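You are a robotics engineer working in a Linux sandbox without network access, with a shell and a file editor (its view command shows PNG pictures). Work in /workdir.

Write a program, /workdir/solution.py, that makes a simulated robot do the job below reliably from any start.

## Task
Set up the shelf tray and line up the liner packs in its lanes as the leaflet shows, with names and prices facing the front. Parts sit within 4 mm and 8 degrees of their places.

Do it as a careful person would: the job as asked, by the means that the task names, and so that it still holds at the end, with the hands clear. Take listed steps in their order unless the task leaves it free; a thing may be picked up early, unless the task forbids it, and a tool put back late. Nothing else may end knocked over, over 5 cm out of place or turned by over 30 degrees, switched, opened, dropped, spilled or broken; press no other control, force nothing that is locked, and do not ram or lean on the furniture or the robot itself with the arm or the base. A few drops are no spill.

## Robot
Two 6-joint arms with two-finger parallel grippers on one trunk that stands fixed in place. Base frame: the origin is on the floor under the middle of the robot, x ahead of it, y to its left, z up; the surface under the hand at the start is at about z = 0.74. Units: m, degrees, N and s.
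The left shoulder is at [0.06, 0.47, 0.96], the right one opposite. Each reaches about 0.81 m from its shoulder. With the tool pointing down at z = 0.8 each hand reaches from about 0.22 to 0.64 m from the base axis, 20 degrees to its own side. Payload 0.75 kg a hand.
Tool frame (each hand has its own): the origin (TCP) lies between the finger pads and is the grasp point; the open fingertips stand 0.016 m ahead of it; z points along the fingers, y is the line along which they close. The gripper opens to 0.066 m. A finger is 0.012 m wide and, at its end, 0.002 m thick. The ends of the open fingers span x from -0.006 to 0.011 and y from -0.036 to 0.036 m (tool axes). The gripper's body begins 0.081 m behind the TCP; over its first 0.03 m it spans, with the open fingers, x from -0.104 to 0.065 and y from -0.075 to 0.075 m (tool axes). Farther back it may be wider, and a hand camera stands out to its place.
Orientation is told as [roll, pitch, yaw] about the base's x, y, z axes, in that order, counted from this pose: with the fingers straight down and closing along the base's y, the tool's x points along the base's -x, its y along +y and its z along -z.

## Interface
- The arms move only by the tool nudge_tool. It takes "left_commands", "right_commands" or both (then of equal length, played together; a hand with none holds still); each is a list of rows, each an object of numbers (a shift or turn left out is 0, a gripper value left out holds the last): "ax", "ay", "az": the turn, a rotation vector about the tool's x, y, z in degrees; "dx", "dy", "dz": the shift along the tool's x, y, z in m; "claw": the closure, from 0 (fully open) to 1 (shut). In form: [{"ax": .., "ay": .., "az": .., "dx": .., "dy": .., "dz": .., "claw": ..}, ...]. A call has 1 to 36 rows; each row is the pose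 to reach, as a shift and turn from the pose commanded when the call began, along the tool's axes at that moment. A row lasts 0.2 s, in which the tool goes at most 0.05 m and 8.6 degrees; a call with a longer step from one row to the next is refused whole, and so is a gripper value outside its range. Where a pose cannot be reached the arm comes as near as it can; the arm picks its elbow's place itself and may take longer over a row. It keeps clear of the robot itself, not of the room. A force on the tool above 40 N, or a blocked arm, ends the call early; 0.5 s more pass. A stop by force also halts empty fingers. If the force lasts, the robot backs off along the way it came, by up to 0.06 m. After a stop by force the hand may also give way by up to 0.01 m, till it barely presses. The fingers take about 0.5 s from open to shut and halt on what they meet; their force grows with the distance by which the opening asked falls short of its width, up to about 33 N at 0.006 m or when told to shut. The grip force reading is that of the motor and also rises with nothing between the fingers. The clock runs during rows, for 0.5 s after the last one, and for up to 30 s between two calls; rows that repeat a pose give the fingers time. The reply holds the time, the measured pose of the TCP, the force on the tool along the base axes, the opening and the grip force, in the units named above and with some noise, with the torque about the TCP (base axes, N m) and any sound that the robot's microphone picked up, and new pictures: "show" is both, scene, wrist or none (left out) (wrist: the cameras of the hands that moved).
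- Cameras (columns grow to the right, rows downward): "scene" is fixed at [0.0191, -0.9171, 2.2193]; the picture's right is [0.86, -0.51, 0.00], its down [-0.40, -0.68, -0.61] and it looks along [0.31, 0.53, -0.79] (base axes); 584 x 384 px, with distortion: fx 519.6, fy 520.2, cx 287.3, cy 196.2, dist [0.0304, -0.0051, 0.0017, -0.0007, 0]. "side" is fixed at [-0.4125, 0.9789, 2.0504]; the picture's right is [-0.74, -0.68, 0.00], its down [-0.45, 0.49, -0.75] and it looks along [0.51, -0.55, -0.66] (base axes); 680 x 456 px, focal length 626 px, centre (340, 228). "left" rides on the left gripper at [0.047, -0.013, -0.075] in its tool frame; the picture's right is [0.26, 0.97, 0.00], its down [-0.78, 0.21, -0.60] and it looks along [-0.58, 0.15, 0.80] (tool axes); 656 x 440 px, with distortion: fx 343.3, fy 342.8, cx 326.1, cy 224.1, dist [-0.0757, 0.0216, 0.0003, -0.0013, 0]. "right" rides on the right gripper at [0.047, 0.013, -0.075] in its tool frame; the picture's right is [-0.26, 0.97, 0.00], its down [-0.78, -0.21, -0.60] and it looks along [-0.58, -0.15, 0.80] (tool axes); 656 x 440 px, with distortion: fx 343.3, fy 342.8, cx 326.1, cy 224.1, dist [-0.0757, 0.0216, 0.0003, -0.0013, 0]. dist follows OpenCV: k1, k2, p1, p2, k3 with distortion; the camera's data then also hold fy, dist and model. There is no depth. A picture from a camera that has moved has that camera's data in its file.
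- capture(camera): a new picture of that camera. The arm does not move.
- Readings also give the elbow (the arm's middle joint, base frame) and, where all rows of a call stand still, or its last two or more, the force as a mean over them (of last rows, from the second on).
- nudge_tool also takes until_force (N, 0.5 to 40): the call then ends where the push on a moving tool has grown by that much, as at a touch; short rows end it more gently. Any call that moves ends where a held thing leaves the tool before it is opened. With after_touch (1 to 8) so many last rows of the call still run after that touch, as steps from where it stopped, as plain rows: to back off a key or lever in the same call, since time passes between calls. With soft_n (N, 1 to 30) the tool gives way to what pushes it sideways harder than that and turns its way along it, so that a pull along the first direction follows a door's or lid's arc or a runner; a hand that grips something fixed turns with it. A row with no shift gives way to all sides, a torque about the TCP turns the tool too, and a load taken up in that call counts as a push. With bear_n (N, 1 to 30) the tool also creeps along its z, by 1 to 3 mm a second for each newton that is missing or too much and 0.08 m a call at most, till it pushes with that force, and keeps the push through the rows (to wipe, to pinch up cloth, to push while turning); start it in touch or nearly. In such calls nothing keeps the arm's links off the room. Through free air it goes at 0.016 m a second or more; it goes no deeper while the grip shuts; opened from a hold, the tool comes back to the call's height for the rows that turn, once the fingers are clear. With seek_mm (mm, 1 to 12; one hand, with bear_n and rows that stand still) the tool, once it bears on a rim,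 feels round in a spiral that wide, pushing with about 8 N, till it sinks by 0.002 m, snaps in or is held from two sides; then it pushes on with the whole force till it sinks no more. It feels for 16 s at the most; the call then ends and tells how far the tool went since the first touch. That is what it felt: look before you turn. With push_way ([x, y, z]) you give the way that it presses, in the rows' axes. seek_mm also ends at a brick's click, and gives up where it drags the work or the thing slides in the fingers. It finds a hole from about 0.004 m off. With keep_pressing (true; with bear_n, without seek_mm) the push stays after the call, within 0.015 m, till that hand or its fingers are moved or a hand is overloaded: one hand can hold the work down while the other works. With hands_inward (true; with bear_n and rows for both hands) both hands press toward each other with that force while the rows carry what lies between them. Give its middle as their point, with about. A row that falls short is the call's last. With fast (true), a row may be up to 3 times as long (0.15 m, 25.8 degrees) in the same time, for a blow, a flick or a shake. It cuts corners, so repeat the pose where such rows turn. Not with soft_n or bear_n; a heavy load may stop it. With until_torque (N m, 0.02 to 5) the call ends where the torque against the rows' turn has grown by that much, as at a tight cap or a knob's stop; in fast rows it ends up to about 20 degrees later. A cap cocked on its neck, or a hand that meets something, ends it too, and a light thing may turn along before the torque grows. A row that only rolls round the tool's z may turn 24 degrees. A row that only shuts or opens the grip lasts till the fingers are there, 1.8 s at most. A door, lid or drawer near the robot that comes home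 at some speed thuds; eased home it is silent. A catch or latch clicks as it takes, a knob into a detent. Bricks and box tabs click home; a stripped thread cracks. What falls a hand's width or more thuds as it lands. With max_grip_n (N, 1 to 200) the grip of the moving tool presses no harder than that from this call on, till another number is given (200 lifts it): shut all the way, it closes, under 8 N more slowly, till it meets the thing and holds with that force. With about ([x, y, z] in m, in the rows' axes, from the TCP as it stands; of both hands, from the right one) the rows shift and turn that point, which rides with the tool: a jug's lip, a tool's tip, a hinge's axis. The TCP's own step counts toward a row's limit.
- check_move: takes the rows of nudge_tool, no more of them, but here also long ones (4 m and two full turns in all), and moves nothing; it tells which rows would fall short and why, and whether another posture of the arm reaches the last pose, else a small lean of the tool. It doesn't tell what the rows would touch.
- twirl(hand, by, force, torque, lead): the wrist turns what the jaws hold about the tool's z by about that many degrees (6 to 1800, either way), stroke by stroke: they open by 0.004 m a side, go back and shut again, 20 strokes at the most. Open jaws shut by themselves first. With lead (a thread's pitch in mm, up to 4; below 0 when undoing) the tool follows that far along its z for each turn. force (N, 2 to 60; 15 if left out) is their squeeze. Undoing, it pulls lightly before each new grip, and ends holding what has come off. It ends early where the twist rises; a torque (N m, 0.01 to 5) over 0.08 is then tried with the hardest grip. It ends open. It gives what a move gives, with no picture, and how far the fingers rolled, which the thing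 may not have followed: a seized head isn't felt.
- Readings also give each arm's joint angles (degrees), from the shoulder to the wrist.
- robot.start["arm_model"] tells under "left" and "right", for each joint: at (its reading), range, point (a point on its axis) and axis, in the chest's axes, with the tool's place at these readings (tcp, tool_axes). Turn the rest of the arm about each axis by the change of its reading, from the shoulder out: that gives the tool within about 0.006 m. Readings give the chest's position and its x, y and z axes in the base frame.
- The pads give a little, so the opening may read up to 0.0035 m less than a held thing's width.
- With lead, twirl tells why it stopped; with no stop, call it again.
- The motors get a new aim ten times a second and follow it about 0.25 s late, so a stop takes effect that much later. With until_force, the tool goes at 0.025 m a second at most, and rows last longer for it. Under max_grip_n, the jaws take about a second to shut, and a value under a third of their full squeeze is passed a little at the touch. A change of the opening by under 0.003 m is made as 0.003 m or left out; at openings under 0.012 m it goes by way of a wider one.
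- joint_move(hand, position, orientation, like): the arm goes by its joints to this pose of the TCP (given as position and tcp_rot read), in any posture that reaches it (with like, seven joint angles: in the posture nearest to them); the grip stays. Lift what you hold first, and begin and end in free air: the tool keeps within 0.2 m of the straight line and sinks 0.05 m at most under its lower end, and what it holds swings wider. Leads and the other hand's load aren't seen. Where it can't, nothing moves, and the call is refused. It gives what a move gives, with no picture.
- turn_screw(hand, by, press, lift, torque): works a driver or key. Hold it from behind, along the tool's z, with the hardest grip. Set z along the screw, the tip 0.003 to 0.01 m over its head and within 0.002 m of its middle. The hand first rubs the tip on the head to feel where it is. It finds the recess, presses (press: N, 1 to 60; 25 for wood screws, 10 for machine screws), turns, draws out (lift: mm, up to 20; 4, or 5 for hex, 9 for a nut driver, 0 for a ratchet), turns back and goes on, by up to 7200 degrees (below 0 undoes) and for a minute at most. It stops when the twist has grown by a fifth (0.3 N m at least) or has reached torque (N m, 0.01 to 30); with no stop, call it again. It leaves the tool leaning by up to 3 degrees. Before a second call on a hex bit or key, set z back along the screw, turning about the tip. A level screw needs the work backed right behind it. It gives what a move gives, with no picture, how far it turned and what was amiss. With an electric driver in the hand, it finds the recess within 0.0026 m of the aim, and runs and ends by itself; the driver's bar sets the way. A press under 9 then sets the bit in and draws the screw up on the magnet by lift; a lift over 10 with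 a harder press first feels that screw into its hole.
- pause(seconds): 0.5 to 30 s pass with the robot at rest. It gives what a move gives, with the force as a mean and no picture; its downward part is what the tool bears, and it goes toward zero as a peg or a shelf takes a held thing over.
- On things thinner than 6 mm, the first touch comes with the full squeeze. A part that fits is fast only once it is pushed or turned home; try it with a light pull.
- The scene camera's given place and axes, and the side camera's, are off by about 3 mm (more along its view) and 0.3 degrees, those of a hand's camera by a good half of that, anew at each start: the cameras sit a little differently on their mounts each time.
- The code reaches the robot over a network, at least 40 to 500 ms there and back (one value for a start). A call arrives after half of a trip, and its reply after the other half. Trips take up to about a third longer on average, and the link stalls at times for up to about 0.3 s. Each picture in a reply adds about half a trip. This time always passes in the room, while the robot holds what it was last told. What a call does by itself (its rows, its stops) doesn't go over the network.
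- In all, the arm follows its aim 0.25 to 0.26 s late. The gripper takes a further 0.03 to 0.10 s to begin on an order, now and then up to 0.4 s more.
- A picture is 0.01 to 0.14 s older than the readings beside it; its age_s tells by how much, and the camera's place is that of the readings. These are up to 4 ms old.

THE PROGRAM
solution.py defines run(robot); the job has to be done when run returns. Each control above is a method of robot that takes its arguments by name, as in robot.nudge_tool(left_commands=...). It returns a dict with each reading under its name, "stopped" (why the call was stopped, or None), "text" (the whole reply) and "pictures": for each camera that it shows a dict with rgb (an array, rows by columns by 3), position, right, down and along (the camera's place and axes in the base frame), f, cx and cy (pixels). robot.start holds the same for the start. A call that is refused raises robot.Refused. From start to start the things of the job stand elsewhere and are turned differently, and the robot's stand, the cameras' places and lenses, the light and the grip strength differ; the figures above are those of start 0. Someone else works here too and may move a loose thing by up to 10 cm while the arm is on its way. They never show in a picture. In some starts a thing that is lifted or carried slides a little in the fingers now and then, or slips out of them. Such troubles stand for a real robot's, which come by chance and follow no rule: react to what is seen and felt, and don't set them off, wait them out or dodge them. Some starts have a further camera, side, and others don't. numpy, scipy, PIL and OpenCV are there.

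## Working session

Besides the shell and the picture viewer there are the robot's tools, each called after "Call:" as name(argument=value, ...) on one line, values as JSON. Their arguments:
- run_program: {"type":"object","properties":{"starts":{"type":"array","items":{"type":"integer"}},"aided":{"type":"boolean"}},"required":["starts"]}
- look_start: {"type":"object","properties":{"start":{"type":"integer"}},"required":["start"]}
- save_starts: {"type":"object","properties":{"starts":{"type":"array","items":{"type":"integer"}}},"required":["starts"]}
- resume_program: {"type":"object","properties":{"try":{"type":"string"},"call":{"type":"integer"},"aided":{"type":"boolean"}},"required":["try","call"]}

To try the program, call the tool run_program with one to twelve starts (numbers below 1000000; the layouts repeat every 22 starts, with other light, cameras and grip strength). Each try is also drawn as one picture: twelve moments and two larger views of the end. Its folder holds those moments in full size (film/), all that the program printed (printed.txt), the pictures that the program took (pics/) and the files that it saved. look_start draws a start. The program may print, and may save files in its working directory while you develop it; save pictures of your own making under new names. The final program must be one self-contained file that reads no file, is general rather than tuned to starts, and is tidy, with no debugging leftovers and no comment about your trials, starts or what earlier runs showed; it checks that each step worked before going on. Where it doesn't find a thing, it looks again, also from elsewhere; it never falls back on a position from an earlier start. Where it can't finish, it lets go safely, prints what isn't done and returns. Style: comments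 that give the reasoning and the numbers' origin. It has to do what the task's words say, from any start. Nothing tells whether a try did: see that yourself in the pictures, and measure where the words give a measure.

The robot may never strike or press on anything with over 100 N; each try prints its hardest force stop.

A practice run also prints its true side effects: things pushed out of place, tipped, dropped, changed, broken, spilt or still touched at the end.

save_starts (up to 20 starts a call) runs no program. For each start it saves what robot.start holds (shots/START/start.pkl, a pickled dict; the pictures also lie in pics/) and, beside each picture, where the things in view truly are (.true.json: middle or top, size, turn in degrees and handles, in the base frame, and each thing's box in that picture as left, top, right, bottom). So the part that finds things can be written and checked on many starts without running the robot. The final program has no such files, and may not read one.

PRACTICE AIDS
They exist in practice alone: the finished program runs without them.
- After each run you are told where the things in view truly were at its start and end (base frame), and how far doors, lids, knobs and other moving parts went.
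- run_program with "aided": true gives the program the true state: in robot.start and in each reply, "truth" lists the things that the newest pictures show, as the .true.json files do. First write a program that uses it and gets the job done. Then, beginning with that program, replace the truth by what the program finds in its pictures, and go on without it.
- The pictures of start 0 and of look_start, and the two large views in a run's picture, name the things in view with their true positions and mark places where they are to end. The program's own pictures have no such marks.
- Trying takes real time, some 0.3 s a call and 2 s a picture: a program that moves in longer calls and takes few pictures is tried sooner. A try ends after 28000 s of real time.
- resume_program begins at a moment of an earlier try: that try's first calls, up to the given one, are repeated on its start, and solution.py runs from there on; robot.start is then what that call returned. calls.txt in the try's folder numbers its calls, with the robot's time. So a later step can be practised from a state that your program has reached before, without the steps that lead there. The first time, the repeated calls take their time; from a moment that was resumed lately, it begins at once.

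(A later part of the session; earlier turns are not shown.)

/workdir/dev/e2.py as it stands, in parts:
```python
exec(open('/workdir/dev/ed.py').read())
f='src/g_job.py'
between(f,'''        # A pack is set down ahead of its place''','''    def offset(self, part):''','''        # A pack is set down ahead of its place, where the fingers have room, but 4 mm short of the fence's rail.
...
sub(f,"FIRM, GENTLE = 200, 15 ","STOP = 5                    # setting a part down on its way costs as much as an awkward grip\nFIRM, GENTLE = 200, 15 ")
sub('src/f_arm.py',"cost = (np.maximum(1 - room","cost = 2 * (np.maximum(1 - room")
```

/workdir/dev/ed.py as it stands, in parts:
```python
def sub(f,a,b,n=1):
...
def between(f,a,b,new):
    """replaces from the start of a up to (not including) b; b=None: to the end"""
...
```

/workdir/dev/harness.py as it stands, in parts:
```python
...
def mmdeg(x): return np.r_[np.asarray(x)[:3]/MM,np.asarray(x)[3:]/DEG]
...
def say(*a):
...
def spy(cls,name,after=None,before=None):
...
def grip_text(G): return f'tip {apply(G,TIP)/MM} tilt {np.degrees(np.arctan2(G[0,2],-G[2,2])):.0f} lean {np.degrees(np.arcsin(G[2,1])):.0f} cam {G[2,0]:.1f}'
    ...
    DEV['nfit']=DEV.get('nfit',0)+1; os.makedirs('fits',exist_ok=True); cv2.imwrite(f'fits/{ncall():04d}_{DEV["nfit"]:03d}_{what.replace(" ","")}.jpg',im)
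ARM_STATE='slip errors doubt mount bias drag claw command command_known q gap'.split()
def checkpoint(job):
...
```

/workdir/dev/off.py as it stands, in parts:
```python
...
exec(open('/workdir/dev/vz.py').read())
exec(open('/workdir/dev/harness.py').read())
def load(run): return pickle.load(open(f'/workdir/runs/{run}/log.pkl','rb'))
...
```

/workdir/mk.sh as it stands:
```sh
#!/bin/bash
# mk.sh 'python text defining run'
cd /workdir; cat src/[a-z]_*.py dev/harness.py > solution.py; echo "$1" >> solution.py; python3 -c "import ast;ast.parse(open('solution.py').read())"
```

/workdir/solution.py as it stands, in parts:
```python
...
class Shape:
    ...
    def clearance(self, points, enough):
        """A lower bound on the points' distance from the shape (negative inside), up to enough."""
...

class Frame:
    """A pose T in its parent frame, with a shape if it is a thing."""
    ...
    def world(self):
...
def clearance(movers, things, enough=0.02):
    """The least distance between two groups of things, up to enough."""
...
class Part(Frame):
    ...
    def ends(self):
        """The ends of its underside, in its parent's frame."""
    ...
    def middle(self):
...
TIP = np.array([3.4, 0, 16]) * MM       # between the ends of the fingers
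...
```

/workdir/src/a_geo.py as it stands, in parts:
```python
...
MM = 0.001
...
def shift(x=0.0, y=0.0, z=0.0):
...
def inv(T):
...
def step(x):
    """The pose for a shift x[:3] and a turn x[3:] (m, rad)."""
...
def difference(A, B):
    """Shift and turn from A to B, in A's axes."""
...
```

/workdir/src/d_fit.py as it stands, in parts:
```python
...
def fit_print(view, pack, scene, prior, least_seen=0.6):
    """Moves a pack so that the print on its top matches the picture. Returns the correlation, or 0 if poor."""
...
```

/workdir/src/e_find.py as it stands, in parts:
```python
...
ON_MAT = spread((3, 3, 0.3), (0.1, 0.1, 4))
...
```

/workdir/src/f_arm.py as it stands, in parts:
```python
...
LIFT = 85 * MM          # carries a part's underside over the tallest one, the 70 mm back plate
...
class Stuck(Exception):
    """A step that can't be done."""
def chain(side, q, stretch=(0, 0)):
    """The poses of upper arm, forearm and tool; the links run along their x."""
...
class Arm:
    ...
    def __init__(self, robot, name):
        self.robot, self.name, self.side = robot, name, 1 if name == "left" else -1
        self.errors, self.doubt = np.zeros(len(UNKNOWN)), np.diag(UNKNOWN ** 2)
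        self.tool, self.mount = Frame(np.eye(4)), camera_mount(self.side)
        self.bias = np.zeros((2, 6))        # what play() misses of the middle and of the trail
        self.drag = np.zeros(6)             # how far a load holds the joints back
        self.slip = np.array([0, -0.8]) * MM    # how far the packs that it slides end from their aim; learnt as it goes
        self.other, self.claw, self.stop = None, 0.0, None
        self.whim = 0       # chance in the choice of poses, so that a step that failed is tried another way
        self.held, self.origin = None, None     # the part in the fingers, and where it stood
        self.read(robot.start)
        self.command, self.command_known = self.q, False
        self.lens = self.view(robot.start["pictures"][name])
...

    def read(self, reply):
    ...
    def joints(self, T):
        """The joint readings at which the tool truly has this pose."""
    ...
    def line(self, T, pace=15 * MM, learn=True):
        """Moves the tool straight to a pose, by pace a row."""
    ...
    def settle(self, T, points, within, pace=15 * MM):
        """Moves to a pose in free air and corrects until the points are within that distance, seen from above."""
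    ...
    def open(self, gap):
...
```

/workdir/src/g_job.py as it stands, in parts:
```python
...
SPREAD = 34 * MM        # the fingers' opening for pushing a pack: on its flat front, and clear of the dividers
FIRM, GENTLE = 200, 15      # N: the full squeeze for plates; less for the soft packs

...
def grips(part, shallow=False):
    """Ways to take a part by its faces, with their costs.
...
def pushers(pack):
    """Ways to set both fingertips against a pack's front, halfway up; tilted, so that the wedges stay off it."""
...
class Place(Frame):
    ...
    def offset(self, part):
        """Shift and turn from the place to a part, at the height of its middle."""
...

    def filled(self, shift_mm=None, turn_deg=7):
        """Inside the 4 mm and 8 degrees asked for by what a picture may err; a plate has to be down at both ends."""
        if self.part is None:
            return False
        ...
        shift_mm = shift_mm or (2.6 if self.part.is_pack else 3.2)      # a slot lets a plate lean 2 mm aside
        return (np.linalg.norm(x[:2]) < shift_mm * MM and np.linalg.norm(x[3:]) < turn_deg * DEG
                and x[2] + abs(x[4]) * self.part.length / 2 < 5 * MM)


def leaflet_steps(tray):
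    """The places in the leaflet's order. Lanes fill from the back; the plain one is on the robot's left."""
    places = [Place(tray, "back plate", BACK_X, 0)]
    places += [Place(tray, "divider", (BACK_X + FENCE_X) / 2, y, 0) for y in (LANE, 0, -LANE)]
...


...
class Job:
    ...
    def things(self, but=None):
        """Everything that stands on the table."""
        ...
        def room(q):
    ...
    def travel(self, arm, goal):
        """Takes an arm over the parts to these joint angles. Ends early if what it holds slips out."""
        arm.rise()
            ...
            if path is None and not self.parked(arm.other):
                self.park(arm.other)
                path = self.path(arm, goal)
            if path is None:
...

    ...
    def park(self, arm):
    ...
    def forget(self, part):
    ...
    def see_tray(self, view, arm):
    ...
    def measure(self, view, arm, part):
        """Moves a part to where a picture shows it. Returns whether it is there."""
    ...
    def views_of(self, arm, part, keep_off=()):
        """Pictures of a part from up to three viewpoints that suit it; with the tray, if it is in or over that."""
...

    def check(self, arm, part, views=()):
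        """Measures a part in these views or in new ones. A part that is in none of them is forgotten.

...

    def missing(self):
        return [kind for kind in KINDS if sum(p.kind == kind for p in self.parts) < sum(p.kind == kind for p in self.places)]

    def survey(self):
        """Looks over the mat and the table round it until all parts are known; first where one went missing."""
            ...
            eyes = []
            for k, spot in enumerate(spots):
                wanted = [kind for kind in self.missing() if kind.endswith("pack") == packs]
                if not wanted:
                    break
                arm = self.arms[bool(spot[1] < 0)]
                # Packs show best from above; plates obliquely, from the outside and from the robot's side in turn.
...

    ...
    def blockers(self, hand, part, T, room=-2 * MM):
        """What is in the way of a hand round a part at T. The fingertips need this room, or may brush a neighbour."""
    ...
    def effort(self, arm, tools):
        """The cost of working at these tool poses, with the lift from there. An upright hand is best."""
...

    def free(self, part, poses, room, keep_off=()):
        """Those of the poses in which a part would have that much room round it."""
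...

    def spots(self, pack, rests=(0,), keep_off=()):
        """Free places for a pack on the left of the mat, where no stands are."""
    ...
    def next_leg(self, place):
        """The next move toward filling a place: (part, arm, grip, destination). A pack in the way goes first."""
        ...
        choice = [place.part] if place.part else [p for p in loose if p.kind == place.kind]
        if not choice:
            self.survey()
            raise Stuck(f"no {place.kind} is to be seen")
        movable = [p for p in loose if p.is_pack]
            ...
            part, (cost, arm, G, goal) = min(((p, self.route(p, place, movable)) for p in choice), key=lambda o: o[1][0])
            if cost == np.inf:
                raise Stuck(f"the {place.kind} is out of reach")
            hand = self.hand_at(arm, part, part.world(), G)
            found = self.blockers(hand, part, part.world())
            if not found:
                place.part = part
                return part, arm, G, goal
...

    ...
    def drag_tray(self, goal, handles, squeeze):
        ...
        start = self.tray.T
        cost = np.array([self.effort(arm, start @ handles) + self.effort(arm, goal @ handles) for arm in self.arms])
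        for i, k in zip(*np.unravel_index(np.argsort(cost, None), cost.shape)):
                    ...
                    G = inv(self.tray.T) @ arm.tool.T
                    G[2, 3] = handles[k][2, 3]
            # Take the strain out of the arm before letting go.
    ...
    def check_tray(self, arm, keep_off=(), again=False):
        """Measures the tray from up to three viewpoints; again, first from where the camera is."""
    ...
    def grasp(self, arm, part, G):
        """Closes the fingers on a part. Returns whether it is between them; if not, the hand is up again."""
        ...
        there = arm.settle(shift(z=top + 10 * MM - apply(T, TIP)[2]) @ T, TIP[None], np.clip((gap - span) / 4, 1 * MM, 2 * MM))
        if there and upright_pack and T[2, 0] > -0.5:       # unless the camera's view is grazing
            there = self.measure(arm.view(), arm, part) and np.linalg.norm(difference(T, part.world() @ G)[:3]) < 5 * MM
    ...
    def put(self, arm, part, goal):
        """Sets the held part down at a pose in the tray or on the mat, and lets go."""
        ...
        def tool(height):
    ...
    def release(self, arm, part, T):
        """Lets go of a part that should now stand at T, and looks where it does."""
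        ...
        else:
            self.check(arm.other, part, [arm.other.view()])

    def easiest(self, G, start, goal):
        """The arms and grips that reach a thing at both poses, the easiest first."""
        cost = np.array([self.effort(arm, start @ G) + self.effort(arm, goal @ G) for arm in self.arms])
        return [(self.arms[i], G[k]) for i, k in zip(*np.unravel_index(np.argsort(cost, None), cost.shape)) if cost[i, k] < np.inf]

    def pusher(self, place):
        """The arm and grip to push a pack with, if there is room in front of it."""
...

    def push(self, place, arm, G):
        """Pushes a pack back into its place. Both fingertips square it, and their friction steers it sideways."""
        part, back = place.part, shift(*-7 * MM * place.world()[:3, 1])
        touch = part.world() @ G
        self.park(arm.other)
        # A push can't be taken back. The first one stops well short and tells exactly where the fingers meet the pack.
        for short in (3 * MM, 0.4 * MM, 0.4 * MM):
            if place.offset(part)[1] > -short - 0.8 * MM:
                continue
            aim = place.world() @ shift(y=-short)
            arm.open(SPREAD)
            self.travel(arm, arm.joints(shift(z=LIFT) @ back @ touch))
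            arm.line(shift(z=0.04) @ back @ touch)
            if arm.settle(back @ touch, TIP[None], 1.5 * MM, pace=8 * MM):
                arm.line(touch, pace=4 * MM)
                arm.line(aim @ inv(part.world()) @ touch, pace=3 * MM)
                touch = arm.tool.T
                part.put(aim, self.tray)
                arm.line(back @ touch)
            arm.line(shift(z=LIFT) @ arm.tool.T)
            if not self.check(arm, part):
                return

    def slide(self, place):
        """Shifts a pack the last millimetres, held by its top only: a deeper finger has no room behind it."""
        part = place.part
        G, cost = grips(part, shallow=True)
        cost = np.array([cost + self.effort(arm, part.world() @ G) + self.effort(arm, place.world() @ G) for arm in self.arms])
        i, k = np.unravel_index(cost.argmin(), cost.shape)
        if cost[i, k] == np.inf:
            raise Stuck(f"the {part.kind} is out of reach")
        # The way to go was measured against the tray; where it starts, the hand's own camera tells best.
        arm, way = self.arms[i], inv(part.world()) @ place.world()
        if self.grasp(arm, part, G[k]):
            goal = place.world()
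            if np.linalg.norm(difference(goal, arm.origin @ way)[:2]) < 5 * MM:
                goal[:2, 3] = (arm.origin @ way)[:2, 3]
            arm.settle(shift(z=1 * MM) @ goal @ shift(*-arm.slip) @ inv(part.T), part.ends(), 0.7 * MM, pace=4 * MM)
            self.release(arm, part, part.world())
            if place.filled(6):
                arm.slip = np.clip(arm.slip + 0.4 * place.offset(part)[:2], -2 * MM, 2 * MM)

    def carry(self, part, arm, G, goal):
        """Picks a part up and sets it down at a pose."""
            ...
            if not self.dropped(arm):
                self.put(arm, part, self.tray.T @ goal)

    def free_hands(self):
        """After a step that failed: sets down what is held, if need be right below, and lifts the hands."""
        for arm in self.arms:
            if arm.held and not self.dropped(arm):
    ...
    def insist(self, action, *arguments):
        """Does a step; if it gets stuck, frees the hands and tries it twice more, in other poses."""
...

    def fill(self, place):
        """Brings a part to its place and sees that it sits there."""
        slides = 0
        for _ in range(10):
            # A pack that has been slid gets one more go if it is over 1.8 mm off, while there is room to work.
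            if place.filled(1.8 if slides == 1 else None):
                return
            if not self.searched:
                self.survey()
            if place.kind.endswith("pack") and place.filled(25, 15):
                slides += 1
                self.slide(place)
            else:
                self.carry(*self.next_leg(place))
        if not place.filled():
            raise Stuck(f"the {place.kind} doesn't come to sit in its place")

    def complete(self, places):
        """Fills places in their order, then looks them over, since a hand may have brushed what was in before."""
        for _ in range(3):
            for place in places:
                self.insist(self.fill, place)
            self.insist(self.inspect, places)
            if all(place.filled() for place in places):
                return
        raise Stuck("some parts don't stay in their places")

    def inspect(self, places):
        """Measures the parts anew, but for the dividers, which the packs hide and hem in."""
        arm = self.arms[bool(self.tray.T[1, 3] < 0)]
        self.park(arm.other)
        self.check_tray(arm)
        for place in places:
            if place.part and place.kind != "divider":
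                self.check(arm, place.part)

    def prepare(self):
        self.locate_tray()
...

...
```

```bash
cd /workdir && cat src/e_find.py && cat dev/ed.py && cat src/c_models.py
```

```text
# ---------------------------------------------------------------- finding things without a guess

def ground(centre, half, pitch, z):
    """A level grid of points; columns run along x and rows along y."""
    x, y = np.meshgrid(*(c + np.arange(-h, h, pitch) for c, h in zip(centre, half)))
    return np.dstack([x, y, np.full(x.shape, z)])


def sweep(image, template, grid, yaws, least, faint=0.25):
    """Places in a picture from above where a template matches, best first: (correlation, pose on the mat)."""
    (h, w), found = image.shape[:2], []
    size, image, middle = int(np.hypot(h, w)), image - np.median(image, (0, 1)), (np.array(template.shape[1::-1]) - 1) / 2
    # Some grain is added, so that patterns as faint as that share of the template's don't match.
    grain = np.random.default_rng(0).normal(0, faint * template.std((0, 1)), (size, size) + image.shape[2:])
    for yaw in yaws:
        M = cv2.getRotationMatrix2D((w / 2, h / 2), float(yaw), 1)
        M[:, 2] += (size - w) / 2, (size - h) / 2
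        turned = cv2.warpAffine(image, M, (size, size)) + grain
        match = cv2.matchTemplate(turned.astype(np.float32), template.astype(np.float32), cv2.TM_CCOEFF_NORMED)
        for v, u in zip(*np.nonzero((match > least) & (match == cv2.dilate(match, np.ones((9, 9)))))):
            column, row = cv2.invertAffineTransform(M) @ np.r_[(u, v) + middle, 1]
            x, y, _ = grid[0, 0] + column * (grid[0, 1] - grid[0, 0]) + row * (grid[1, 0] - grid[0, 0])
            found.append((match[v, u], flat(x, y, MAT_TOP, yaw)))
    return sorted(found, key=lambda f: -f[0])


def find_tray(view, tray, scene):
    """Looks for the empty tray and moves it there. It faces the robot, so 30 degrees either way will do."""
    pitch = 4 * MM
    model = ground((0, 0), (0.162, 0.118), pitch / 2, 0)
    colour = tray.shape.cast(5 * Z, model.reshape(-1, 3) - 5 * Z)[1].reshape(model.shape[:2])
    template = LOG_COLOURS[np.where(colour < 0, COLOUR_NAMES.index("mat"), colour), 2]
    template = cv2.resize(cv2.GaussianBlur(template, (0, 0), 1.5), None, fx=0.5, fy=0.5, interpolation=cv2.INTER_AREA)
    grid = ground((0.55, 0), (0.4, 0.6), pitch, MAT_TOP + FLOOR * MM)
    image = np.log(sample(view.rgb[..., 2], view.project(grid)) + 10)
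    for _, tray.T in sweep(image, template, grid, range(-30, 31, 3), 0.45)[:12]:
        if Fit(view, [tray], scene, tray, spread((6, 6, 0.1), (0.01, 0.01, 2))).good:
            return True
    return False


ON_MAT = spread((3, 3, 0.3), (0.1, 0.1, 4))


def find_packs(view, scene):
    """Packs whose top is seen steeply enough that it can't be taken for the front, which has the same print."""
    z = MAT_TOP + 60 * MM
    radius = min(view.eye()[2] - z, 0.25)
    grid = ground(view.eye(), (radius + 0.04,) * 2, 1.5 * MM, z)
    uv, candidates, packs = view.project(grid), [], []
    for kind in PRINTS:
        image = tint(kind, sample(view.rgb, uv)) * view.shows(uv)
        template = tint(kind, pack_print(kind, 1.3, 1.5)[1])
        for match, T in sweep(image, template, grid, np.arange(0, 360, 7.5), 0.6)[:30]:
            candidates.append((match, Part(kind, T @ shift(y=1 * MM))))     # the print's middle is 1 mm ahead
    for _, pack in sorted(candidates, key=lambda c: -c[0]):
        top = apply(pack.T, box((-20, 0, 20), (-15, 0, 15), (60,)))
        known = np.mean(cast(packs, view.eye(), top - view.eye())[1] >= 0) > 0.6
        rosy = np.median(tint("rose pack", sample(view.rgb, view.project(top)[None]))) > 0.3
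        if (not known and rosy == (pack.kind == "rose pack") and np.linalg.norm((pack.T[:3, 3] - view.eye())[:2]) < radius
                and fit_print(view, pack, scene, ON_MAT, least_seen=0.9)):
            packs.append(pack)
    return packs


def support(scene, point):
    """The height and the colour of the tray's floor, the mat or the table, whichever is under a point."""
    tray, mat = (np.abs(apply(inv(thing.world()), point)[:2]) for thing in scene[:2])
    if (tray < (0.146, 0.102)).all():
        return MAT_TOP + FLOOR * MM, "white"
    return (MAT_TOP, "mat") if (mat < (0.17, 0.43)).all() else (MAT_TOP - 8 * MM, "table")


def edges(rgb, pitch):
    """What changes within a few mm in a picture from above, capped: shade drops out, and highlights count little."""
    fine, coarse = (cv2.GaussianBlur(np.log(rgb + 10), (0, 0), blur * MM / pitch) for blur in (1.2, 4))
    return np.clip(fine - coarse, -0.15, 0.15)


def match_pack(view, pack, scene, radius, least, anew=True):
    """Moves a pack that may have fallen over to where its upper face and the ground round that match a steep view.

    It is sought within a radius: anew in all rests and yaws, else as it is. Returns whether a match was that good.
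    """
    rests, yaws, pitch = range(5), np.arange(0, 360, 6), 2 * MM       # both ends look alike
    if not anew:
        rests, yaws, pitch = [pack.rest()], pack.yaw() + np.arange(-14, 15, 2), 1 * MM
    others = [thing for thing in scene if isinstance(thing, Part) and thing is not pack]
    found, (x, y) = [], np.meshgrid(np.arange(-41.75, 42, 0.5), np.arange(-35.75, 36, 0.5))
    z, behind = support(scene, pack.middle())
    for rest in rests:
        half = np.abs(RESTS[rest]) @ pack.size / 2
        inside = (np.abs(x) < min(half[0] / MM, 35)) & (np.abs(y) < half[1] / MM - 0.5)     # the ends taper
        template = edges(np.where(inside[..., None], pack_face(pack.kind, rest, x, y), COLOURS[behind]), 0.5 * MM)
        template = cv2.resize(template, None, fx=0.5 * MM / pitch, fy=0.5 * MM / pitch, interpolation=cv2.INTER_AREA)
        grid = ground(pack.middle(), (radius + 0.055,) * 2, pitch, z + 2 * half[2])
        uv, rays = view.project(grid), grid.reshape(-1, 3) - view.eye()
        free = view.shows(uv) & (cast(others, view.eye(), rays)[1] < 0).reshape(uv.shape[:2])
        for match, T in sweep(edges(sample(view.rgb, uv), pitch) * free[..., None], template, grid, yaws, least, 0.8):
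            if all(np.linalg.norm(T[:2, 3] - other.middle()[:2]) > 45 * MM for other in others if other.is_pack):
                found.append((match * template.std() ** 0.5, pack.resting(shift(z=z - MAT_TOP) @ T, rest)))    # a bare end fits part of any face
                break
    if found:
        pack.put(max(found, key=lambda f: f[0])[1], pack.parent)
    return bool(found)


def shows_price(view, ticket):
    """Whether a ticket's -y face is in view and has a price on it: dark between blank margins of the right hue."""
    T = ticket.world()
    price, margins = (sample(view.rgb, view.project(apply(T, box(x, (-1.5,), range(14, 21))))[None]).mean((0, 1))
                      for x in (range(-10, 11), (-23, -22, -21, 21, 22, 23)))
    return (unit(apply(inv(T), view.eye()))[1] < -0.15 and price[1] < 0.75 * margins[1]
            and (tint("rose pack", margins) > 0.3) == (ticket.kind == "rose ticket"))


def likeness(view, scene):
    """For each colour of the plates, a picture that is high where pixels differ from the mat in that direction."""
    logs = np.log(view.rgb + 10)
    on_mat = view.colours(scene, 8) == COLOUR_NAMES.index("mat")
    red, green, blue = np.moveaxis(logs - np.median(logs[4::8, 4::8][on_mat | (on_mat.sum() < 20)], 0), 2, 0)
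    coloured = 1.5 * np.maximum(np.hypot(red - green, blue - green) - 0.12, 0)
    # Wood is yellower than the mat by 0.3 and redder by 0.2, which mustn't count.
    return {"teal": np.maximum(green - red, 0), "yellow": np.maximum(green - blue, 0.3),
            "rose": np.maximum(red - green, 0.2), "black": np.maximum(-green - coloured, 0), "plain": green - coloured}


def face_is(view, plate, like):
    """Whether a plate's face has its colour all over. Seen edge on, a black one mirrors the mat and doesn't pass."""
    uv = view.project(apply(plate.world(), box(np.linspace(-0.45, 0.45, 10) * plate.length / MM, (0,),
                                               np.array([0.5, 0.7, 0.9]) * plate.height / MM)))
    return np.mean((sample(like, uv[None])[0] > 0.35) | ~view.shows(uv)) > 0.8


def find_plates(view, scene, kinds):
    """Upright plates and tickets: a thin strip of ground above which all is in their colour, from foot to top."""
    plates, images = [], likeness(view, scene)
    grid = ground(view.eye(), (0.36, 0.36), 2 * MM, MAT_TOP)
    for kind in sorted(kinds, key=lambda kind: KINDS[kind][3] in ("black", "plain")):       # hues are surer than greys
        length, _, height, colour = KINDS[kind]
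        image = cv2.dilate(images[colour].astype(np.float32), np.ones((3, 3)))
        heights = (height,) if colour == "plain" else (12, 0.7 * height, height)
        pixels = [view.project(grid + z * MM * Z) for z in heights]
        seen = np.all([view.shows(uv) for uv in pixels], 0)
        foot = np.min([sample(image, uv) for uv in pixels], 0)
        strips = cv2.morphologyEx(foot, cv2.MORPH_TOPHAT, np.ones((11, 11))) * seen
        for level in (0.45, 0.3, 0.15):
            count, pieces = cv2.connectedComponents((strips > level).astype(np.uint8))
            for k in np.nonzero(np.bincount(pieces.ravel(), minlength=count)[1:] > 0.4 * length)[0] + 1:
                plate = fit_strip(view, kind, grid[pieces == k][:, :2], scene + plates)
                if plate and (shows_price(view, plate) if kind.endswith("ticket") else face_is(view, plate, images[colour])):
                    plates.append(plate)
    return plates


def fit_strip(view, kind, points, scene):
    """The plate that stands on a strip of ground, if its outline is there in the picture. Its -y faces the camera."""
    length = KINDS[kind][0]
    along = np.linalg.eigh(np.cov(points.T))[1][:, 1]
    offsets = (points - points.mean(0)) @ np.array([along, along[::-1] * (-1, 1)]).T
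    seen, width = np.ptp(offsets, axis=0) / MM
    middle = points.mean(0) + along * (offsets[:, 0].min() + offsets[:, 0].max()) / 2
    along *= np.sign(along[::-1] * (-1, 1) @ (middle - view.eye()[:2]))
    plate = Part(kind, flat(*middle, MAT_TOP, np.arctan2(*along[::-1]) / DEG))
    known = scene[:1] + [thing for thing in scene if isinstance(thing, Part)]       # the tray comes first
    if not (0.65 * length < seen < length + 25 and width < 22) or clearance([plate], known) < 2 * MM:
        return None
    prior = spread((3 + abs(length - seen) / 2, 2 + width / 4, 0.2), (1, 0.1, 400 / seen))
    fit = Fit(view, [plate], scene + [plate], plate, prior, least=0.75)
    return plate if fit.good and fit.covariance[0, 0] < (2 * MM) ** 2 and clearance([plate], known) > 2 * MM else None
def sub(f,a,b,n=1):
    f='/workdir/'+f; s=open(f).read(); assert s.count(a)==n or (n==0 and a in s),(f,a,s.count(a)); open(f,'w').write(s.replace(a,b))
def between(f,a,b,new):
    """replaces from the start of a up to (not including) b; b=None: to the end"""
    f='/workdir/'+f; s=open(f).read(); assert s.count(a)==1,(f,a,s.count(a)); i=s.index(a); j=len(s) if b is None else s.index(b,i+len(a))
    open(f,'w').write(s[:i]+new+s[j:])


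# ---------------------------------------------------------------- the kit (mm, measured in close-up pictures)

MAT_TOP = 0.748                 # m; the mat is 8 mm thick and lies on the table
FLOOR, RAIL_TOP = 5.5, 17.6     # above the tray's underside
BACK_X, FENCE_X, TICKET_X = 137.9, -122.0, -136.8       # the cross slots, from the tray's middle
LANE = 88.4                     # from divider to divider
PACK_X = (97.0, 37.8, -21.4, -80.6)                     # four packs spread evenly over a lane, as drawn
KINDS = {                       # length, thickness, height, colour
    "back plate": (192, 3, 70, "black"), "divider": (245, 3, 42, "teal"), "fence": (192, 3, 38, "yellow"),
    "plain ticket": (56, 3, 36, "plain"), "rose ticket": (56, 3, 36, "rose"),
    "plain pack": (73, 51, 59, "film"), "rose pack": (73, 51, 59, "film"),
}


def part_shape(kind, standing):
    """A part's solids; on the mat, the blocks of its stand and their shade hide a plate's lowest 10 mm."""
    length, thickness, height, colour = KINDS[kind]
    x, y = np.array([-0.5, 0.5]) * length, np.array([-0.5, 0.5]) * thickness
    solids = [(box(x, y, (0, height)), colour)]
    if colour == "black":       # its glossy top edge shows light or dark, so the outline is put halfway across it
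        solids = [(np.r_[box(x, y, (0, height - 5)), box(x, (0,), (height,))], colour)]
    if colour == "plain":       # only its top edge and its printed face are lighter than the mat
        solids = [(box(x, y, (0, height)), "shade"), (box(x * 1.001, y * 1.01, (height, height + 0.1)), "white"),
                  (box(x * 1.001, (y[0] - 0.1, y[0]), (0, height - 0.1)), colour)]
    if standing and colour != "film":
        solids.append((box(x * 1.005, y * 1.2, (0, 10)), "film"))
    return Shape(solids)


SHAPES = {(kind, standing): part_shape(kind, standing) for kind in KINDS for standing in (False, True)}


# The ways in which a pack can rest: upright, on its back, on its front, upside down and on either end.
RESTS = [turn(X, 0), turn(X, -90), turn(X, 90), turn(X, 180), turn(Y, 90), turn(Y, -90)]


class Part(Frame):
    """A plate, ticket or pack. Origin: the middle of its underside; x runs along it; any print faces -y."""

    def __init__(self, kind, T, standing=True):
        super().__init__(T, None, SHAPES[kind, standing])
        self.kind, self.is_pack = kind, kind.endswith("pack")
        self.length, self.thickness, self.height = self.size = np.array(KINDS[kind][:3]) * MM

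    def ends(self):
        """The ends of its underside, in its parent's frame."""
        return apply(self.T, box((-0.5, 0.5), (0,), (0,)) * self.length / MM)

    def middle(self):
        return apply(self.world(), self.height / 2 * Z)

    def rest(self):
        """Which of the RESTS it is nearest to."""
        return int(np.argmax([R[2] @ self.world()[2, :3] for R in RESTS]))

    def resting(self, T, rest):
        """Its pose when it rests in one of these ways with its middle over the level pose T."""
        return T @ pose(RESTS[rest], np.abs(RESTS[rest][2]) @ self.size / 2 * Z) @ shift(z=-self.height / 2)

    def yaw(self):
        return yaw_of(self.world()[:3, :3] @ RESTS[self.rest()].T)

    def level(self, z):
        """Sets it squarely on ground at that height, so that the errors of one fit after another don't add up."""
        self.put(self.resting(flat(*self.middle()[:2], z, self.yaw()), self.rest()), self.parent)

    def span(self, G):
        """Its size between the fingers of a tool at G."""
        return self.size[np.abs(G[:3, 1]).argmax()]


def tray_shape():
    def rail(x, y, bevel, bevel_height):
        inner = [(a + bevel, b - bevel) for a, b in (sorted(x), sorted(y))]
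        return np.r_[box(x, y, (FLOOR, RAIL_TOP - bevel_height)), box(*inner, (RAIL_TOP,))], "rail"

    def slot_floor(x, y):
        return box(x, y, (FLOOR, FLOOR + 0.5)), "rail"

    solids = [(box((-145.7, 145.3), (-102, 102), (FLOOR - 0.1, FLOOR)), "white"),
              (box((-145.68, 145.28), (-101.98, 101.98), (0, FLOOR - 0.2)), "shade")]
    for x, y, half in ((BACK_X, 0, 97.5), (FENCE_X, 0, 97.5), (TICKET_X, LANE / 2, 29.3), (TICKET_X, -LANE / 2, 29.3)):
        solids.append(slot_floor((x - 4, x + (10 if y else 4)), (y - half, y + half)))
        for s in (-1, 1):
            solids.append(rail((x + 2 * s, x + 5.85 * s), (y - half, y + half), 1.6, 2.5))
            solids.append(rail((x - 5.9, x + 5.9), (y + half * s, y + (half + 3.85) * s), 1.6, 2.5))
    for y, x in itertools.product((-LANE, 0, LANE), ((-116, -84.7), (100.5, 132))):
        solids.append(slot_floor(x, (y - 2, y + 2)))
        solids += [rail(x, (y + 1.8 * s, y + 4.75 * s), 1.3, 3.2) for s in (-1, 1)]
    return Shape(solids)


def mat_shape():
    """The mat, the table round it and the leaflet that leans behind it; origin in the middle of its top."""
    return Shape([(box((-169.7, 169.7), (-430, 430), (-0.1, 0)), "mat"),
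                  (box((-169.68, 169.68), (-429.98, 429.98), (-8, -0.2)), "rim"),
                  (box((169.7, 182), (-430, 430), (-8, -7)), "shade"),
                  (box((-340, 300), (-900, 600), (-40, -8)), "table"),
                  (np.r_[box((178, 183), (-205, 205), (-8,)), box((258, 263), (-205, 205), (265,))], "leaflet")], 1.0)


PRINTS = {                      # the film, the light wave, the dark wave and lettering
    "plain pack": ((205, 220, 235), (125, 170, 215), (25, 75, 150)),
    "rose pack": ((230, 100, 150), (232, 175, 205), (125, 25, 65)),
}


def pack_face(kind, rest, x, y):
    """The colours of the face that is up in one of the RESTS, at places (mm) from its middle."""
    film, light, dark = np.array(PRINTS[kind], float)
    rgb, label, ink = np.ones(x.shape + (3,)) * film, COLOURS["white"], (0, 0, 0)
    if rest < 2:        # top and front have the same print: the name, a line of text and two waves
        y = y * (1, 51 / 59)[rest]
        rgb[y < -13.3 - 1.8 * np.cos((x + 7.2) * 2 * np.pi / 23.7)] = light
        rgb[y < -18.4 + 1.8 * np.cos((x + 2.5) * 2 * np.pi / 23.7)] = dark
        patches = [(18.4, 8.8, 2.5, dark, 0.47), (25.1, -0.8, 1.9, dark, 0.4)]
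    elif rest == 2:     # the back: a label with a bar code, small print and a heading
        patches = [(21.5, 13.5, 12.5, label, 1), (17, 12.3, 7.8, ink, 0.5), (29, -8.5, 6.5, dark, 0.15), (27.5, -22.5, 2.3, dark, 0.45)]
    elif rest == 3:     # the underside: a label with two lines
        patches = [(26, 0, 13, label, 1), (22, 4.5, 1.8, ink, 0.3), (13.7, -6.3, 1.8, ink, 0.2)]
    else:               # an end: the seam
        patches = [(6, 0, 26, light, 0.6)]
    for half_width, middle, half_height, colour, cover in patches:
        inside = (np.abs(x) < half_width) & (np.abs(y - middle) < half_height)
        rgb[inside] += cover * (colour - rgb[inside])
    return rgb


def pack_print(kind, blur, pitch):
    """Points on a pack's domed top and their colours."""
    x, y = np.meshgrid(np.arange(-36, 36.1, 0.5), np.arange(-28, 28.1, 0.5))
    rgb, n = cv2.GaussianBlur(pack_face(kind, 0, x, y), (0, 0), 2 * blur), round(2 * pitch)
    x, y, rgb = (a[12:97:n, 12:133:n] for a in (x, y, rgb))     # 6 mm clear of the rounded edges
    off_centre = 1.0 if kind == "plain pack" else 1.7
    return np.dstack([x + off_centre, y, 63 - 3.0 * (x / 36) ** 2 - 3.7 * (y / 25) ** 2]) * MM, rgb


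def tint(kind, rgb):
    """How strongly pixels have the hue of a pack's print, whatever the light: blue over red, or red over green."""
    more, less = (2, 0) if kind == "plain pack" else (0, 1)
    return np.log((rgb[..., more] + 10) / (rgb[..., less] + 10))


# ---------------------------------------------------------------- the hand (mm, tool axes)

def finger_shapes(side):
    """The wedge of a finger and its knuckle, from the pad's place (side: +1 or -1 along y)."""
    wedge = np.r_[box((-1.55, 8.4), (0, 1.8), (16,)),
                  np.array([(-20.75, 5.2, -38), (15.4, 5.2, -38), (19.1, 25.4, -38), (-10, 25.4, -38)]) * MM]
    knuckle = [box((6, 25), (4, 28), (-64, -45)), np.r_[wedge[4:], box((-28, 16), (7, 32), (-81,))]]
    return [Shape([(p * (1, side, 1), "robot") for p in solids], spacing)
            for solids, spacing in (([wedge], 2 * MM), (knuckle, 8 * MM))]


FINGERS = {side: finger_shapes(side) for side in (-1, 1)}
TIP = np.array([3.4, 0, 16]) * MM       # between the ends of the fingers
OPEN = 0.066
# The body as the robot's description bounds it, the camera beside it, and the wrist behind both.
BODY = Shape([(box((-104, 65), (-75, 75), (-125, -81)), "robot"), (box((48, 68), (-35, 35), (-81, -76)), "robot"),
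              (box((-50, 60), (-45, 45), (-230, -125)), "robot")], 12 * MM)
LINK = Shape([(box((-20, 320), (-45, 45), (-45, 45)), "robot")], 20 * MM)       # upper arm or forearm


def camera_mount(side):
    """The described place of a hand's camera (side: +1 left, -1 right)."""
    return pose(turn(Z, 165.15 * side) @ turn(Y, 36.62) @ turn(Z, -90), np.array([47.2, -12.45 * side, -75.45]) * MM)
```

```bash
cd /workdir && grep -n "def fit_print" -A62 src/d_fit.py; cat dev/t68.py
```

```text
228:def fit_print(view, pack, scene, prior, least_seen=0.6):
229-    """Moves a pack so that the print on its top matches the picture. Returns the correlation, or 0 if poor."""
230-    root, start, others = np.linalg.cholesky(prior), pack.world(), [t for t in scene if t is not pack]
231-    to_camera = inv(view.frame.world()) @ start
232-    pixels_per_mm = view.f[0] * MM / np.linalg.norm(apply(to_camera, pack.height * Z))
233-
234-    def matcher(blur, pitch, at, channel, waves_only=False):
235-        points, rgb = (a.reshape(-1, 3) for a in pack_print(pack.kind, blur, pitch))
236-        seen = view.sees(apply(start @ step(root @ at), points), others)
237-        if seen.mean() < least_seen * (0.5 if waves_only else 1):
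238-            return None
239-        points, expected = points[seen], channel(rgb[seen])
240-        image = channel(cv2.GaussianBlur(view.rgb, (0, 0), 0.8 * blur * pixels_per_mm))
241-        # Light falls unevenly on the dome: plain slopes are taken out of both picture and print.
242-        across = points[:, 1:2] == np.unique(points[:, 1]) if waves_only else np.c_[np.ones(len(points)), points[:, 1]]
243-        slopes = np.linalg.qr(np.c_[across, points[:, 0]])[0]
244-        # Behind the waves nothing is printed lighter than the film, so what is lighter there is a highlight.
245-        lettered = points[:, 1] > -9 * MM
246-        film = lettered & (expected >= np.median(expected[lettered]))
247-        expected = unit(expected - slopes @ (slopes.T @ expected))
248-
249-        def compare(candidates):
250-            x = candidates @ root.T
251-            moved = points @ Rotation.from_rotvec(x[:, 3:]).as_matrix().transpose(0, 2, 1) + x[:, None, :3]
252-            values = sample(image, view.pixels(apply(to_camera, moved))).astype(float)
253-            values[:, lettered] = np.minimum(values[:, lettered], np.median(values[:, film], 1, keepdims=True))
254-            return unit(values - values @ slopes @ slopes.T + 1e-9), expected
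255-        return compare
256-
257-    # Hue tells the print from other edges; green, which is sharper, then places it.
258-    by_hue = matcher(2.0, 3.0, np.zeros(6), lambda rgb: -tint(pack.kind, rgb))
259-    if not by_hue:
260-        return 0
261-    found = evolve(lambda candidates, _: 200 * np.dot(*by_hue(candidates)), 800, 200, 8)
262-    by_green = matcher(1.2, 1.5, found, lambda rgb: rgb[..., 1])
263-    if not by_green:
264-        return 0
265-
266-    def residuals(candidates):
267-        values, expected = by_green(candidates)
268-        return np.c_[30 * (values - expected * (values @ expected)[:, None]), 0.25 * candidates]
269-
270-    def slopes(z):
271-        return (residuals(z + 0.03 * np.eye(6)) - residuals(z - 0.03 * np.eye(6))).T / 0.06
272-
273-    # The loss discounts highlights on the film.
274-    found = least_squares(lambda z: residuals(z[None])[0], found, slopes, loss="soft_l1", f_scale=0.3, max_nfev=15).x
275-    # A straight coloured edge can match the stripes of the print, but not what varies along them.
276-    by_waves = matcher(1.2, 1.5, found, lambda rgb: -tint(pack.kind, rgb), waves_only=True)
277-    if not by_waves:
278-        return 0
279-    hue, green, waves = (np.dot(*compare(found[None]))[0] for compare in (by_hue, by_green, by_waves))
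280-    match = (hue + green) / 2
281-    if match < 0.62 or waves < 0.35:
282-        return 0
283-    pack.put(start @ step(root @ found), pack.parent)
284-    return match
exec(open('/workdir/dev/off.py').read())
np.set_printoptions(precision=0)
src=open('/workdir/src/d_fit.py').read();src=src[src.index('def fit_print'):].replace("    match = (hue + green) / 2\n","    match = (hue + green) / 2; pack.scores=(hue,green,waves)\n");exec(src)
for run in sys.argv[1:]:
    log=load(run);job,r=calibrated(run);n=int(min(int(f[:-4]) for f in os.listdir(f'/workdir/runs/{run}/states')));print(run,n)
    truth=[t for l in log[:n] for t in l[2].get('truth',[]) if 'pack' in t['name']]
    for k,arm,v in views(job,log,42,n+1):
        for q in find_packs(v,job.things()[:2]):
            d=min(np.linalg.norm(q.middle()-t['centre']) for t in truth)
            top=apply(q.T,box(range(-28,29,4),range(-6,19,3),(62,)));rgb=sample(v.rgb,v.project(top)[None])[0]
            on_mat=v.colours(job.things()[:2],8)==COLOUR_NAMES.index('mat');m=np.median(v.rgb[4::8,4::8][on_mat],0) if on_mat.sum()>20 else np.ones(3)
            print(' ',k,q.kind[:4],q.middle()[:2]/MM,'FALSE' if d>.015 else 'true ',np.array(q.scores)*100,'film/mat',np.percentile(rgb,60,axis=0)/m*100)
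```

```bash
cd /workdir && cp -r src old/src_027 && cat > /tmp/e.py <<'EOF'
exec(open('/workdir/dev/ed.py').read())
g='src/g_job.py'
sub('src/d_fit.py','''    match = (hue + green) / 2
    if match < 0.62 or waves < 0.35:
        return 0
    pack.put(start @ step(root @ found), pack.parent)
    return match''','''    if hue + green < 1.24 or waves < 0.35:
        return 0
    pack.put(start @ step(root @ found), pack.parent)
    return (hue + green + waves) / 3''')
sub('src/e_find.py','and fit_print(view, pack, scene, ON_MAT, least_seen=0.9)):','and fit_print(view, pack, scene, ON_MAT, least_seen=0.9) > 0.65):')
between(g,'    def filled(self, shift_mm=None','        return (np.linalg.norm(x[:2])','''    def filled(self, shift_mm=3.4, turn_deg=7):
        """Inside the 4 mm and 8 degrees asked for by what a picture may err; a plate has to be down at both ends."""
        if self.part is None:
            return False
        x = self.offset(self.part)
''')
between(g,'    def check(self, arm, part, views=()):','    def missing(self):','''    def check(self, arm, part, views=(), place=None):
        """Measures a part in these views or in new ones. A part that is in none of them is forgotten.

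        A part in the tray is measured against the tray in the same picture, so that the arm's errors drop out.
        As one picture can err, it counts as off a given place only if all views say so.
        """
        expected, found = part.T, None
        for view in itertools.chain(views, self.views_of(arm, part)):
            sure = part.parent is not self.tray or self.see_tray(view, arm)
            if (sure or found is None) and self.measure(view, arm, part):
                found = part.T
                if sure and (place is None or place.filled()):
                    break
            part.T = expected
        if found is None:
            self.forget(part)
            return False
        part.T = found
        return True

''')
sub(g,'''            for k, spot in enumerate(spots):
                wanted = [kind for kind in self.missing() if kind.endswith("pack") == packs]
                if not wanted:
                    break
''','''            for k in range(len(spots)):
                wanted = [kind for kind in self.missing() if kind.endswith("pack") == packs]
                if not wanted:
                    break
                alike = [p.middle() for p in self.parts if p.is_pack == packs]
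                if k == len(beside) and alike and self.lost_at is None:     # the rest will be near their like
                    spots[k:] = sorted(spots[k:], key=lambda s: np.linalg.norm(s - np.mean(alike, 0)))
                spot = spots[k]
''')
sub(g,'''        if not choice:
            self.survey()
            raise Stuck(f"no {place.kind} is to be seen")''','''        if not choice:
            self.searched = False
            raise Stuck(f"no {place.kind} is to be seen")''')
sub(g,'''            if cost == np.inf:
                raise Stuck(f"the {place.kind} is out of reach")
            hand =''','''            if cost == np.inf:
                for doubted in loose:       # it, or a pack that seems in the way, may have been seen wrongly
                    if doubted.is_pack or doubted in choice:
                        self.forget(doubted)
                raise Stuck(f"the {place.kind} is out of reach")
            hand =''')
between(g,'''        cost = np.array([self.effort(arm, start @ handles) + self.effort(arm, goal @ handles)''','''        self.park(arm.other)
        arm.open(24 * MM if squeeze''','''        arm, handle = next(((arm, G) for arm, G in self.easiest(handles, start, goal)
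                            if clearance(arm.hand(start @ G, 0.03)[2:], self.things(), 4 * MM) >= 4 * MM), (None, None))
        if arm is None:
            raise Stuck("the tray is out of reach")
        G = handle
''')
sub(g,'G[2, 3] = handles[k][2, 3]','G[2, 3] = handle[2, 3]')
sub(g,'if there and upright_pack and T[2, 0] > -0.5:','if there and upright_pack and T[2, 0] > -0.35:')
sub(g,'''            self.check(arm.other, part, [arm.other.view()])
''','''            self.check(arm.other, part, [arm.other.view()], next((p for p in self.places if p.part is part), None))
''')
between(g,'    def easiest(self, G, start, goal):','    def pusher(self, place):','')
sub(g,'    def free(self, part, poses, room, keep_off=()):','''    def easiest(self, G, start, goal):
        """The arms and grips that reach a thing at both poses, the easiest first."""
        cost = np.array([self.effort(arm, start @ G) + self.effort(arm, goal @ G) for arm in self.arms])
        return [(self.arms[i], G[k]) for i, k in zip(*np.unravel_index(np.argsort(cost, None), cost.shape)) if cost[i, k] < np.inf]

    def free(self, part, poses, room, keep_off=()):''')
between(g,'    def pusher(self, place):','    def carry(self, part, arm, G, goal):','''    def push(self, place, arm, G):
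        """Pushes a pack back into its place with both fingertips, which also square it."""
        part, back = place.part, shift(*-7 * MM * place.world()[:3, 1])
        touch = part.world() @ G
        self.park(arm.other)
        # A push can't be taken back. The first one stops well short and tells exactly where the fingers meet the pack.
        for short in (3 * MM, 0, 0):
            if place.offset(part)[1] > -short - SNUG:
                continue
            aim = place.world() @ shift(place.offset(part)[0], -short)
            arm.open(SPREAD)
            self.travel(arm, arm.joints(shift(z=LIFT) @ back @ touch))
            arm.line(shift(z=0.04) @ back @ touch)
            if arm.settle(back @ touch, TIP[None], 1.5 * MM, pace=8 * MM):
                arm.line(touch, pace=4 * MM)
                arm.line(aim @ inv(part.world()) @ touch, pace=3 * MM)
                touch = arm.tool.T
                part.put(aim, self.tray)
                arm.line(back @ touch)
            arm.line(shift(z=LIFT) @ arm.tool.T)
            if not self.check(arm, part):
                return

    def slide(self, part, goal):
        """Shifts a pack in the tray by some millimetres, held by its top only: a deeper finger has no room."""
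        way, goal = inv(part.world()) @ goal, Frame(inv(self.tray.T) @ goal, self.tray)
        for arm, G in self.easiest(grips(part, shallow=True)[0], part.world(), goal.world())[:1]:
            if self.grasp(arm, part, G):
                # The way to go was measured against the tray; where it starts, the hand's own camera tells best.
                aim = goal.world().copy()
                if np.linalg.norm(difference(aim, arm.origin @ way)[:2]) < 5 * MM:
                    aim[:2, 3] = (arm.origin @ way)[:2, 3]
                arm.settle(shift(z=1 * MM) @ aim @ inv(part.T), part.ends(), 0.7 * MM, pace=4 * MM)
                self.release(arm, part, part.world())

    def line_up(self, place):
        """Brings a pack the last millimetres: sideways in the fingers where they have room, then back by pushing."""
        for enough in (1.8, 2.2, 2.6, 3):       # mm aside; less is asked each time, as every touch is also a risk
            if place.filled(enough + 0.4) or not place.filled(*NEAR):
                return
            part, T = place.part, place.part.world()
            pusher = next(((arm, G) for arm, G in self.easiest(pushers(part), T, place.world())
                           if not self.blockers(arm.hand(T @ shift(y=-7 * MM) @ G, SPREAD), part, T, 1.5 * MM)), None)
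            aside, behind = place.offset(part)[:2]
            if pusher and abs(aside) < enough * MM and behind < -SNUG:
                self.push(place, *pusher)
            else:
                self.slide(part, place.world() @ place.entry if pusher else place.world())

''')
sub(g,'''                self.put(arm, part, self.tray.T @ goal)
''','''                self.put(arm, part, self.tray.T @ goal)
        else:
            for arm in self.arms:       # the next grip had better be another one
                arm.whim += 0.7
''')
between(g,'    def fill(self, place):','    def prepare(self):','''    def fill(self, place):
        """Brings a part to its place and sees that it sits there."""
        for _ in range(10):
            if place.filled():
                return
            if not self.searched:
                self.survey()
            if place.kind.endswith("pack") and place.filled(*NEAR):
                self.line_up(place)
                if place.filled(6):     # more work among its neighbours would do more harm than good
                    return
            else:
                self.carry(*self.next_leg(place))
        if not place.filled():
            raise Stuck(f"the {place.kind} doesn't come to sit in its place")

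    def complete(self, places):
        """Fills places in their order, then looks them over, since a hand may have brushed what was in before."""
        for _ in range(3):
            for place in places:
                self.insist(self.fill, place)
            self.insist(self.inspect, places)
            if all(place.filled() for place in places):
                return

    def inspect(self, places):
        """Measures the parts anew, but for the back plate and the dividers, which the packs hide and hem in."""
        arm = self.arms[bool(self.tray.T[1, 3] < 0)]
        self.park(arm.other)
        self.check_tray(arm)
        for place in places:
            if place.part and place.kind not in ("back plate", "divider"):
                self.check(arm, place.part, place=place)

''')
sub(g,'''FIRM, GENTLE =''','''NEAR = (25, 15)         # mm and degrees from its place within which a pack is lined up rather than lifted anew
SNUG = 1.2 * MM         # not worth a push
FIRM, GENTLE =''')
sub('src/f_arm.py','''        self.slip = np.array([0, -0.8]) * MM    # how far the packs that it slides end from their aim; learnt as it goes
''','')
sub('dev/harness.py',"ARM_STATE='slip errors","ARM_STATE='errors")
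open('/workdir/dev/harness.py','a').write('''
spy(Job,'push',before=lambda s,pl,arm,G: say('push',arm.name,mmdeg(pl.offset(pl.part)),grip_text(G)))
spy(Job,'slide',before=lambda s,p,g: say('slide',[mmdeg(pl.offset(p)) for pl in s.places if pl.part is p]))
''')
EOF
python3 /tmp/e.py && ./mk.sh 'def run(robot): dev_run(robot,main,draw=save_fit,bad=1)' && python3 -m pyflakes solution.py 2>/dev/null | head; sed -n 1,75p src/a_geo.py
```

```text
import copy
import itertools

import cv2
import numpy as np
from scipy.optimize import least_squares
from scipy.spatial import ConvexHull
from scipy.spatial.transform import Rotation

# ---------------------------------------------------------------- poses (4 x 4 matrices, m)

MM = 0.001
DEG = np.pi / 180
X, Y, Z = np.eye(3)
DOWN = np.diag([-1.0, 1.0, -1.0])       # the tool's axes at roll, pitch and yaw 0


def turn(axis, degrees):
    return cv2.Rodrigues(np.asarray(axis, float) * degrees * DEG)[0]


def rotvec(R):
    return Rotation.from_matrix(R).as_rotvec()


def pose(R=np.eye(3), t=(0, 0, 0)):
    T = np.eye(4)
    T[:3, :3], T[:3, 3] = R, t
    return T


def shift(x=0.0, y=0.0, z=0.0):
    return pose(t=(x, y, z))


def flat(x, y, z, yaw=0.0):
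    return pose(turn(Z, yaw), (x, y, z))


def inv(T):
    return pose(T[:3, :3].T, -T[:3, :3].T @ T[:3, 3])


def apply(T, points):
    return np.asarray(points) @ T[:3, :3].T + T[:3, 3]


def step(x):
    """The pose for a shift x[:3] and a turn x[3:] (m, rad)."""
    return pose(turn(x[3:], 1 / DEG), x[:3])


def difference(A, B):
    """Shift and turn from A to B, in A's axes."""
    D = inv(A) @ B
    return np.r_[D[:3, 3], rotvec(D[:3, :3])]


def yaw_of(T):
    return np.arctan2(T[1, 0], T[0, 0]) / DEG


def unit(v):
    return v / np.linalg.norm(v, axis=-1, keepdims=True)


def spread(shift_mm, turn_deg):
    """The covariance of a pose from its standard deviations, each one number or one per axis."""
    return np.diag(np.r_[np.ones(3) * shift_mm * MM, np.ones(3) * turn_deg * DEG] ** 2 + 1e-14)
```

```bash
cd /workdir && cat > /tmp/e.py <<'EOF'
exec(open('/workdir/dev/ed.py').read())
g='src/g_job.py'
between(g,'''            if place.kind.endswith("pack") and place.filled(*NEAR):
                self.line_up(place)''','''        if not place.filled():
            raise Stuck(f"the {place.kind} doesn't come''','''            if not place.nearly_filled():
                self.carry(*self.next_leg(place))
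            if place.nearly_filled():
                self.line_up(place)
                if place.filled(6):     # a near miss doesn't hold up the rest; the next look over comes back to it
                    return
''')
sub(g,'or not place.filled(*NEAR):','or not place.nearly_filled():')
sub(g,'''NEAR = (25, 15)         # mm and degrees from its place within which a pack is lined up rather than lifted anew
''','')
sub(g,'''

def leaflet_steps(tray):''','''
    def nearly_filled(self):
        """Whether a pack stands so near that it is lined up rather than lifted anew."""
        return self.kind.endswith("pack") and self.filled(25, 15)


def leaflet_steps(tray):''')
EOF
python3 /tmp/e.py && ./mk.sh 'def run(robot): dev_run(robot,main,draw=save_fit,bad=1)'
```

```text
(no output)
```

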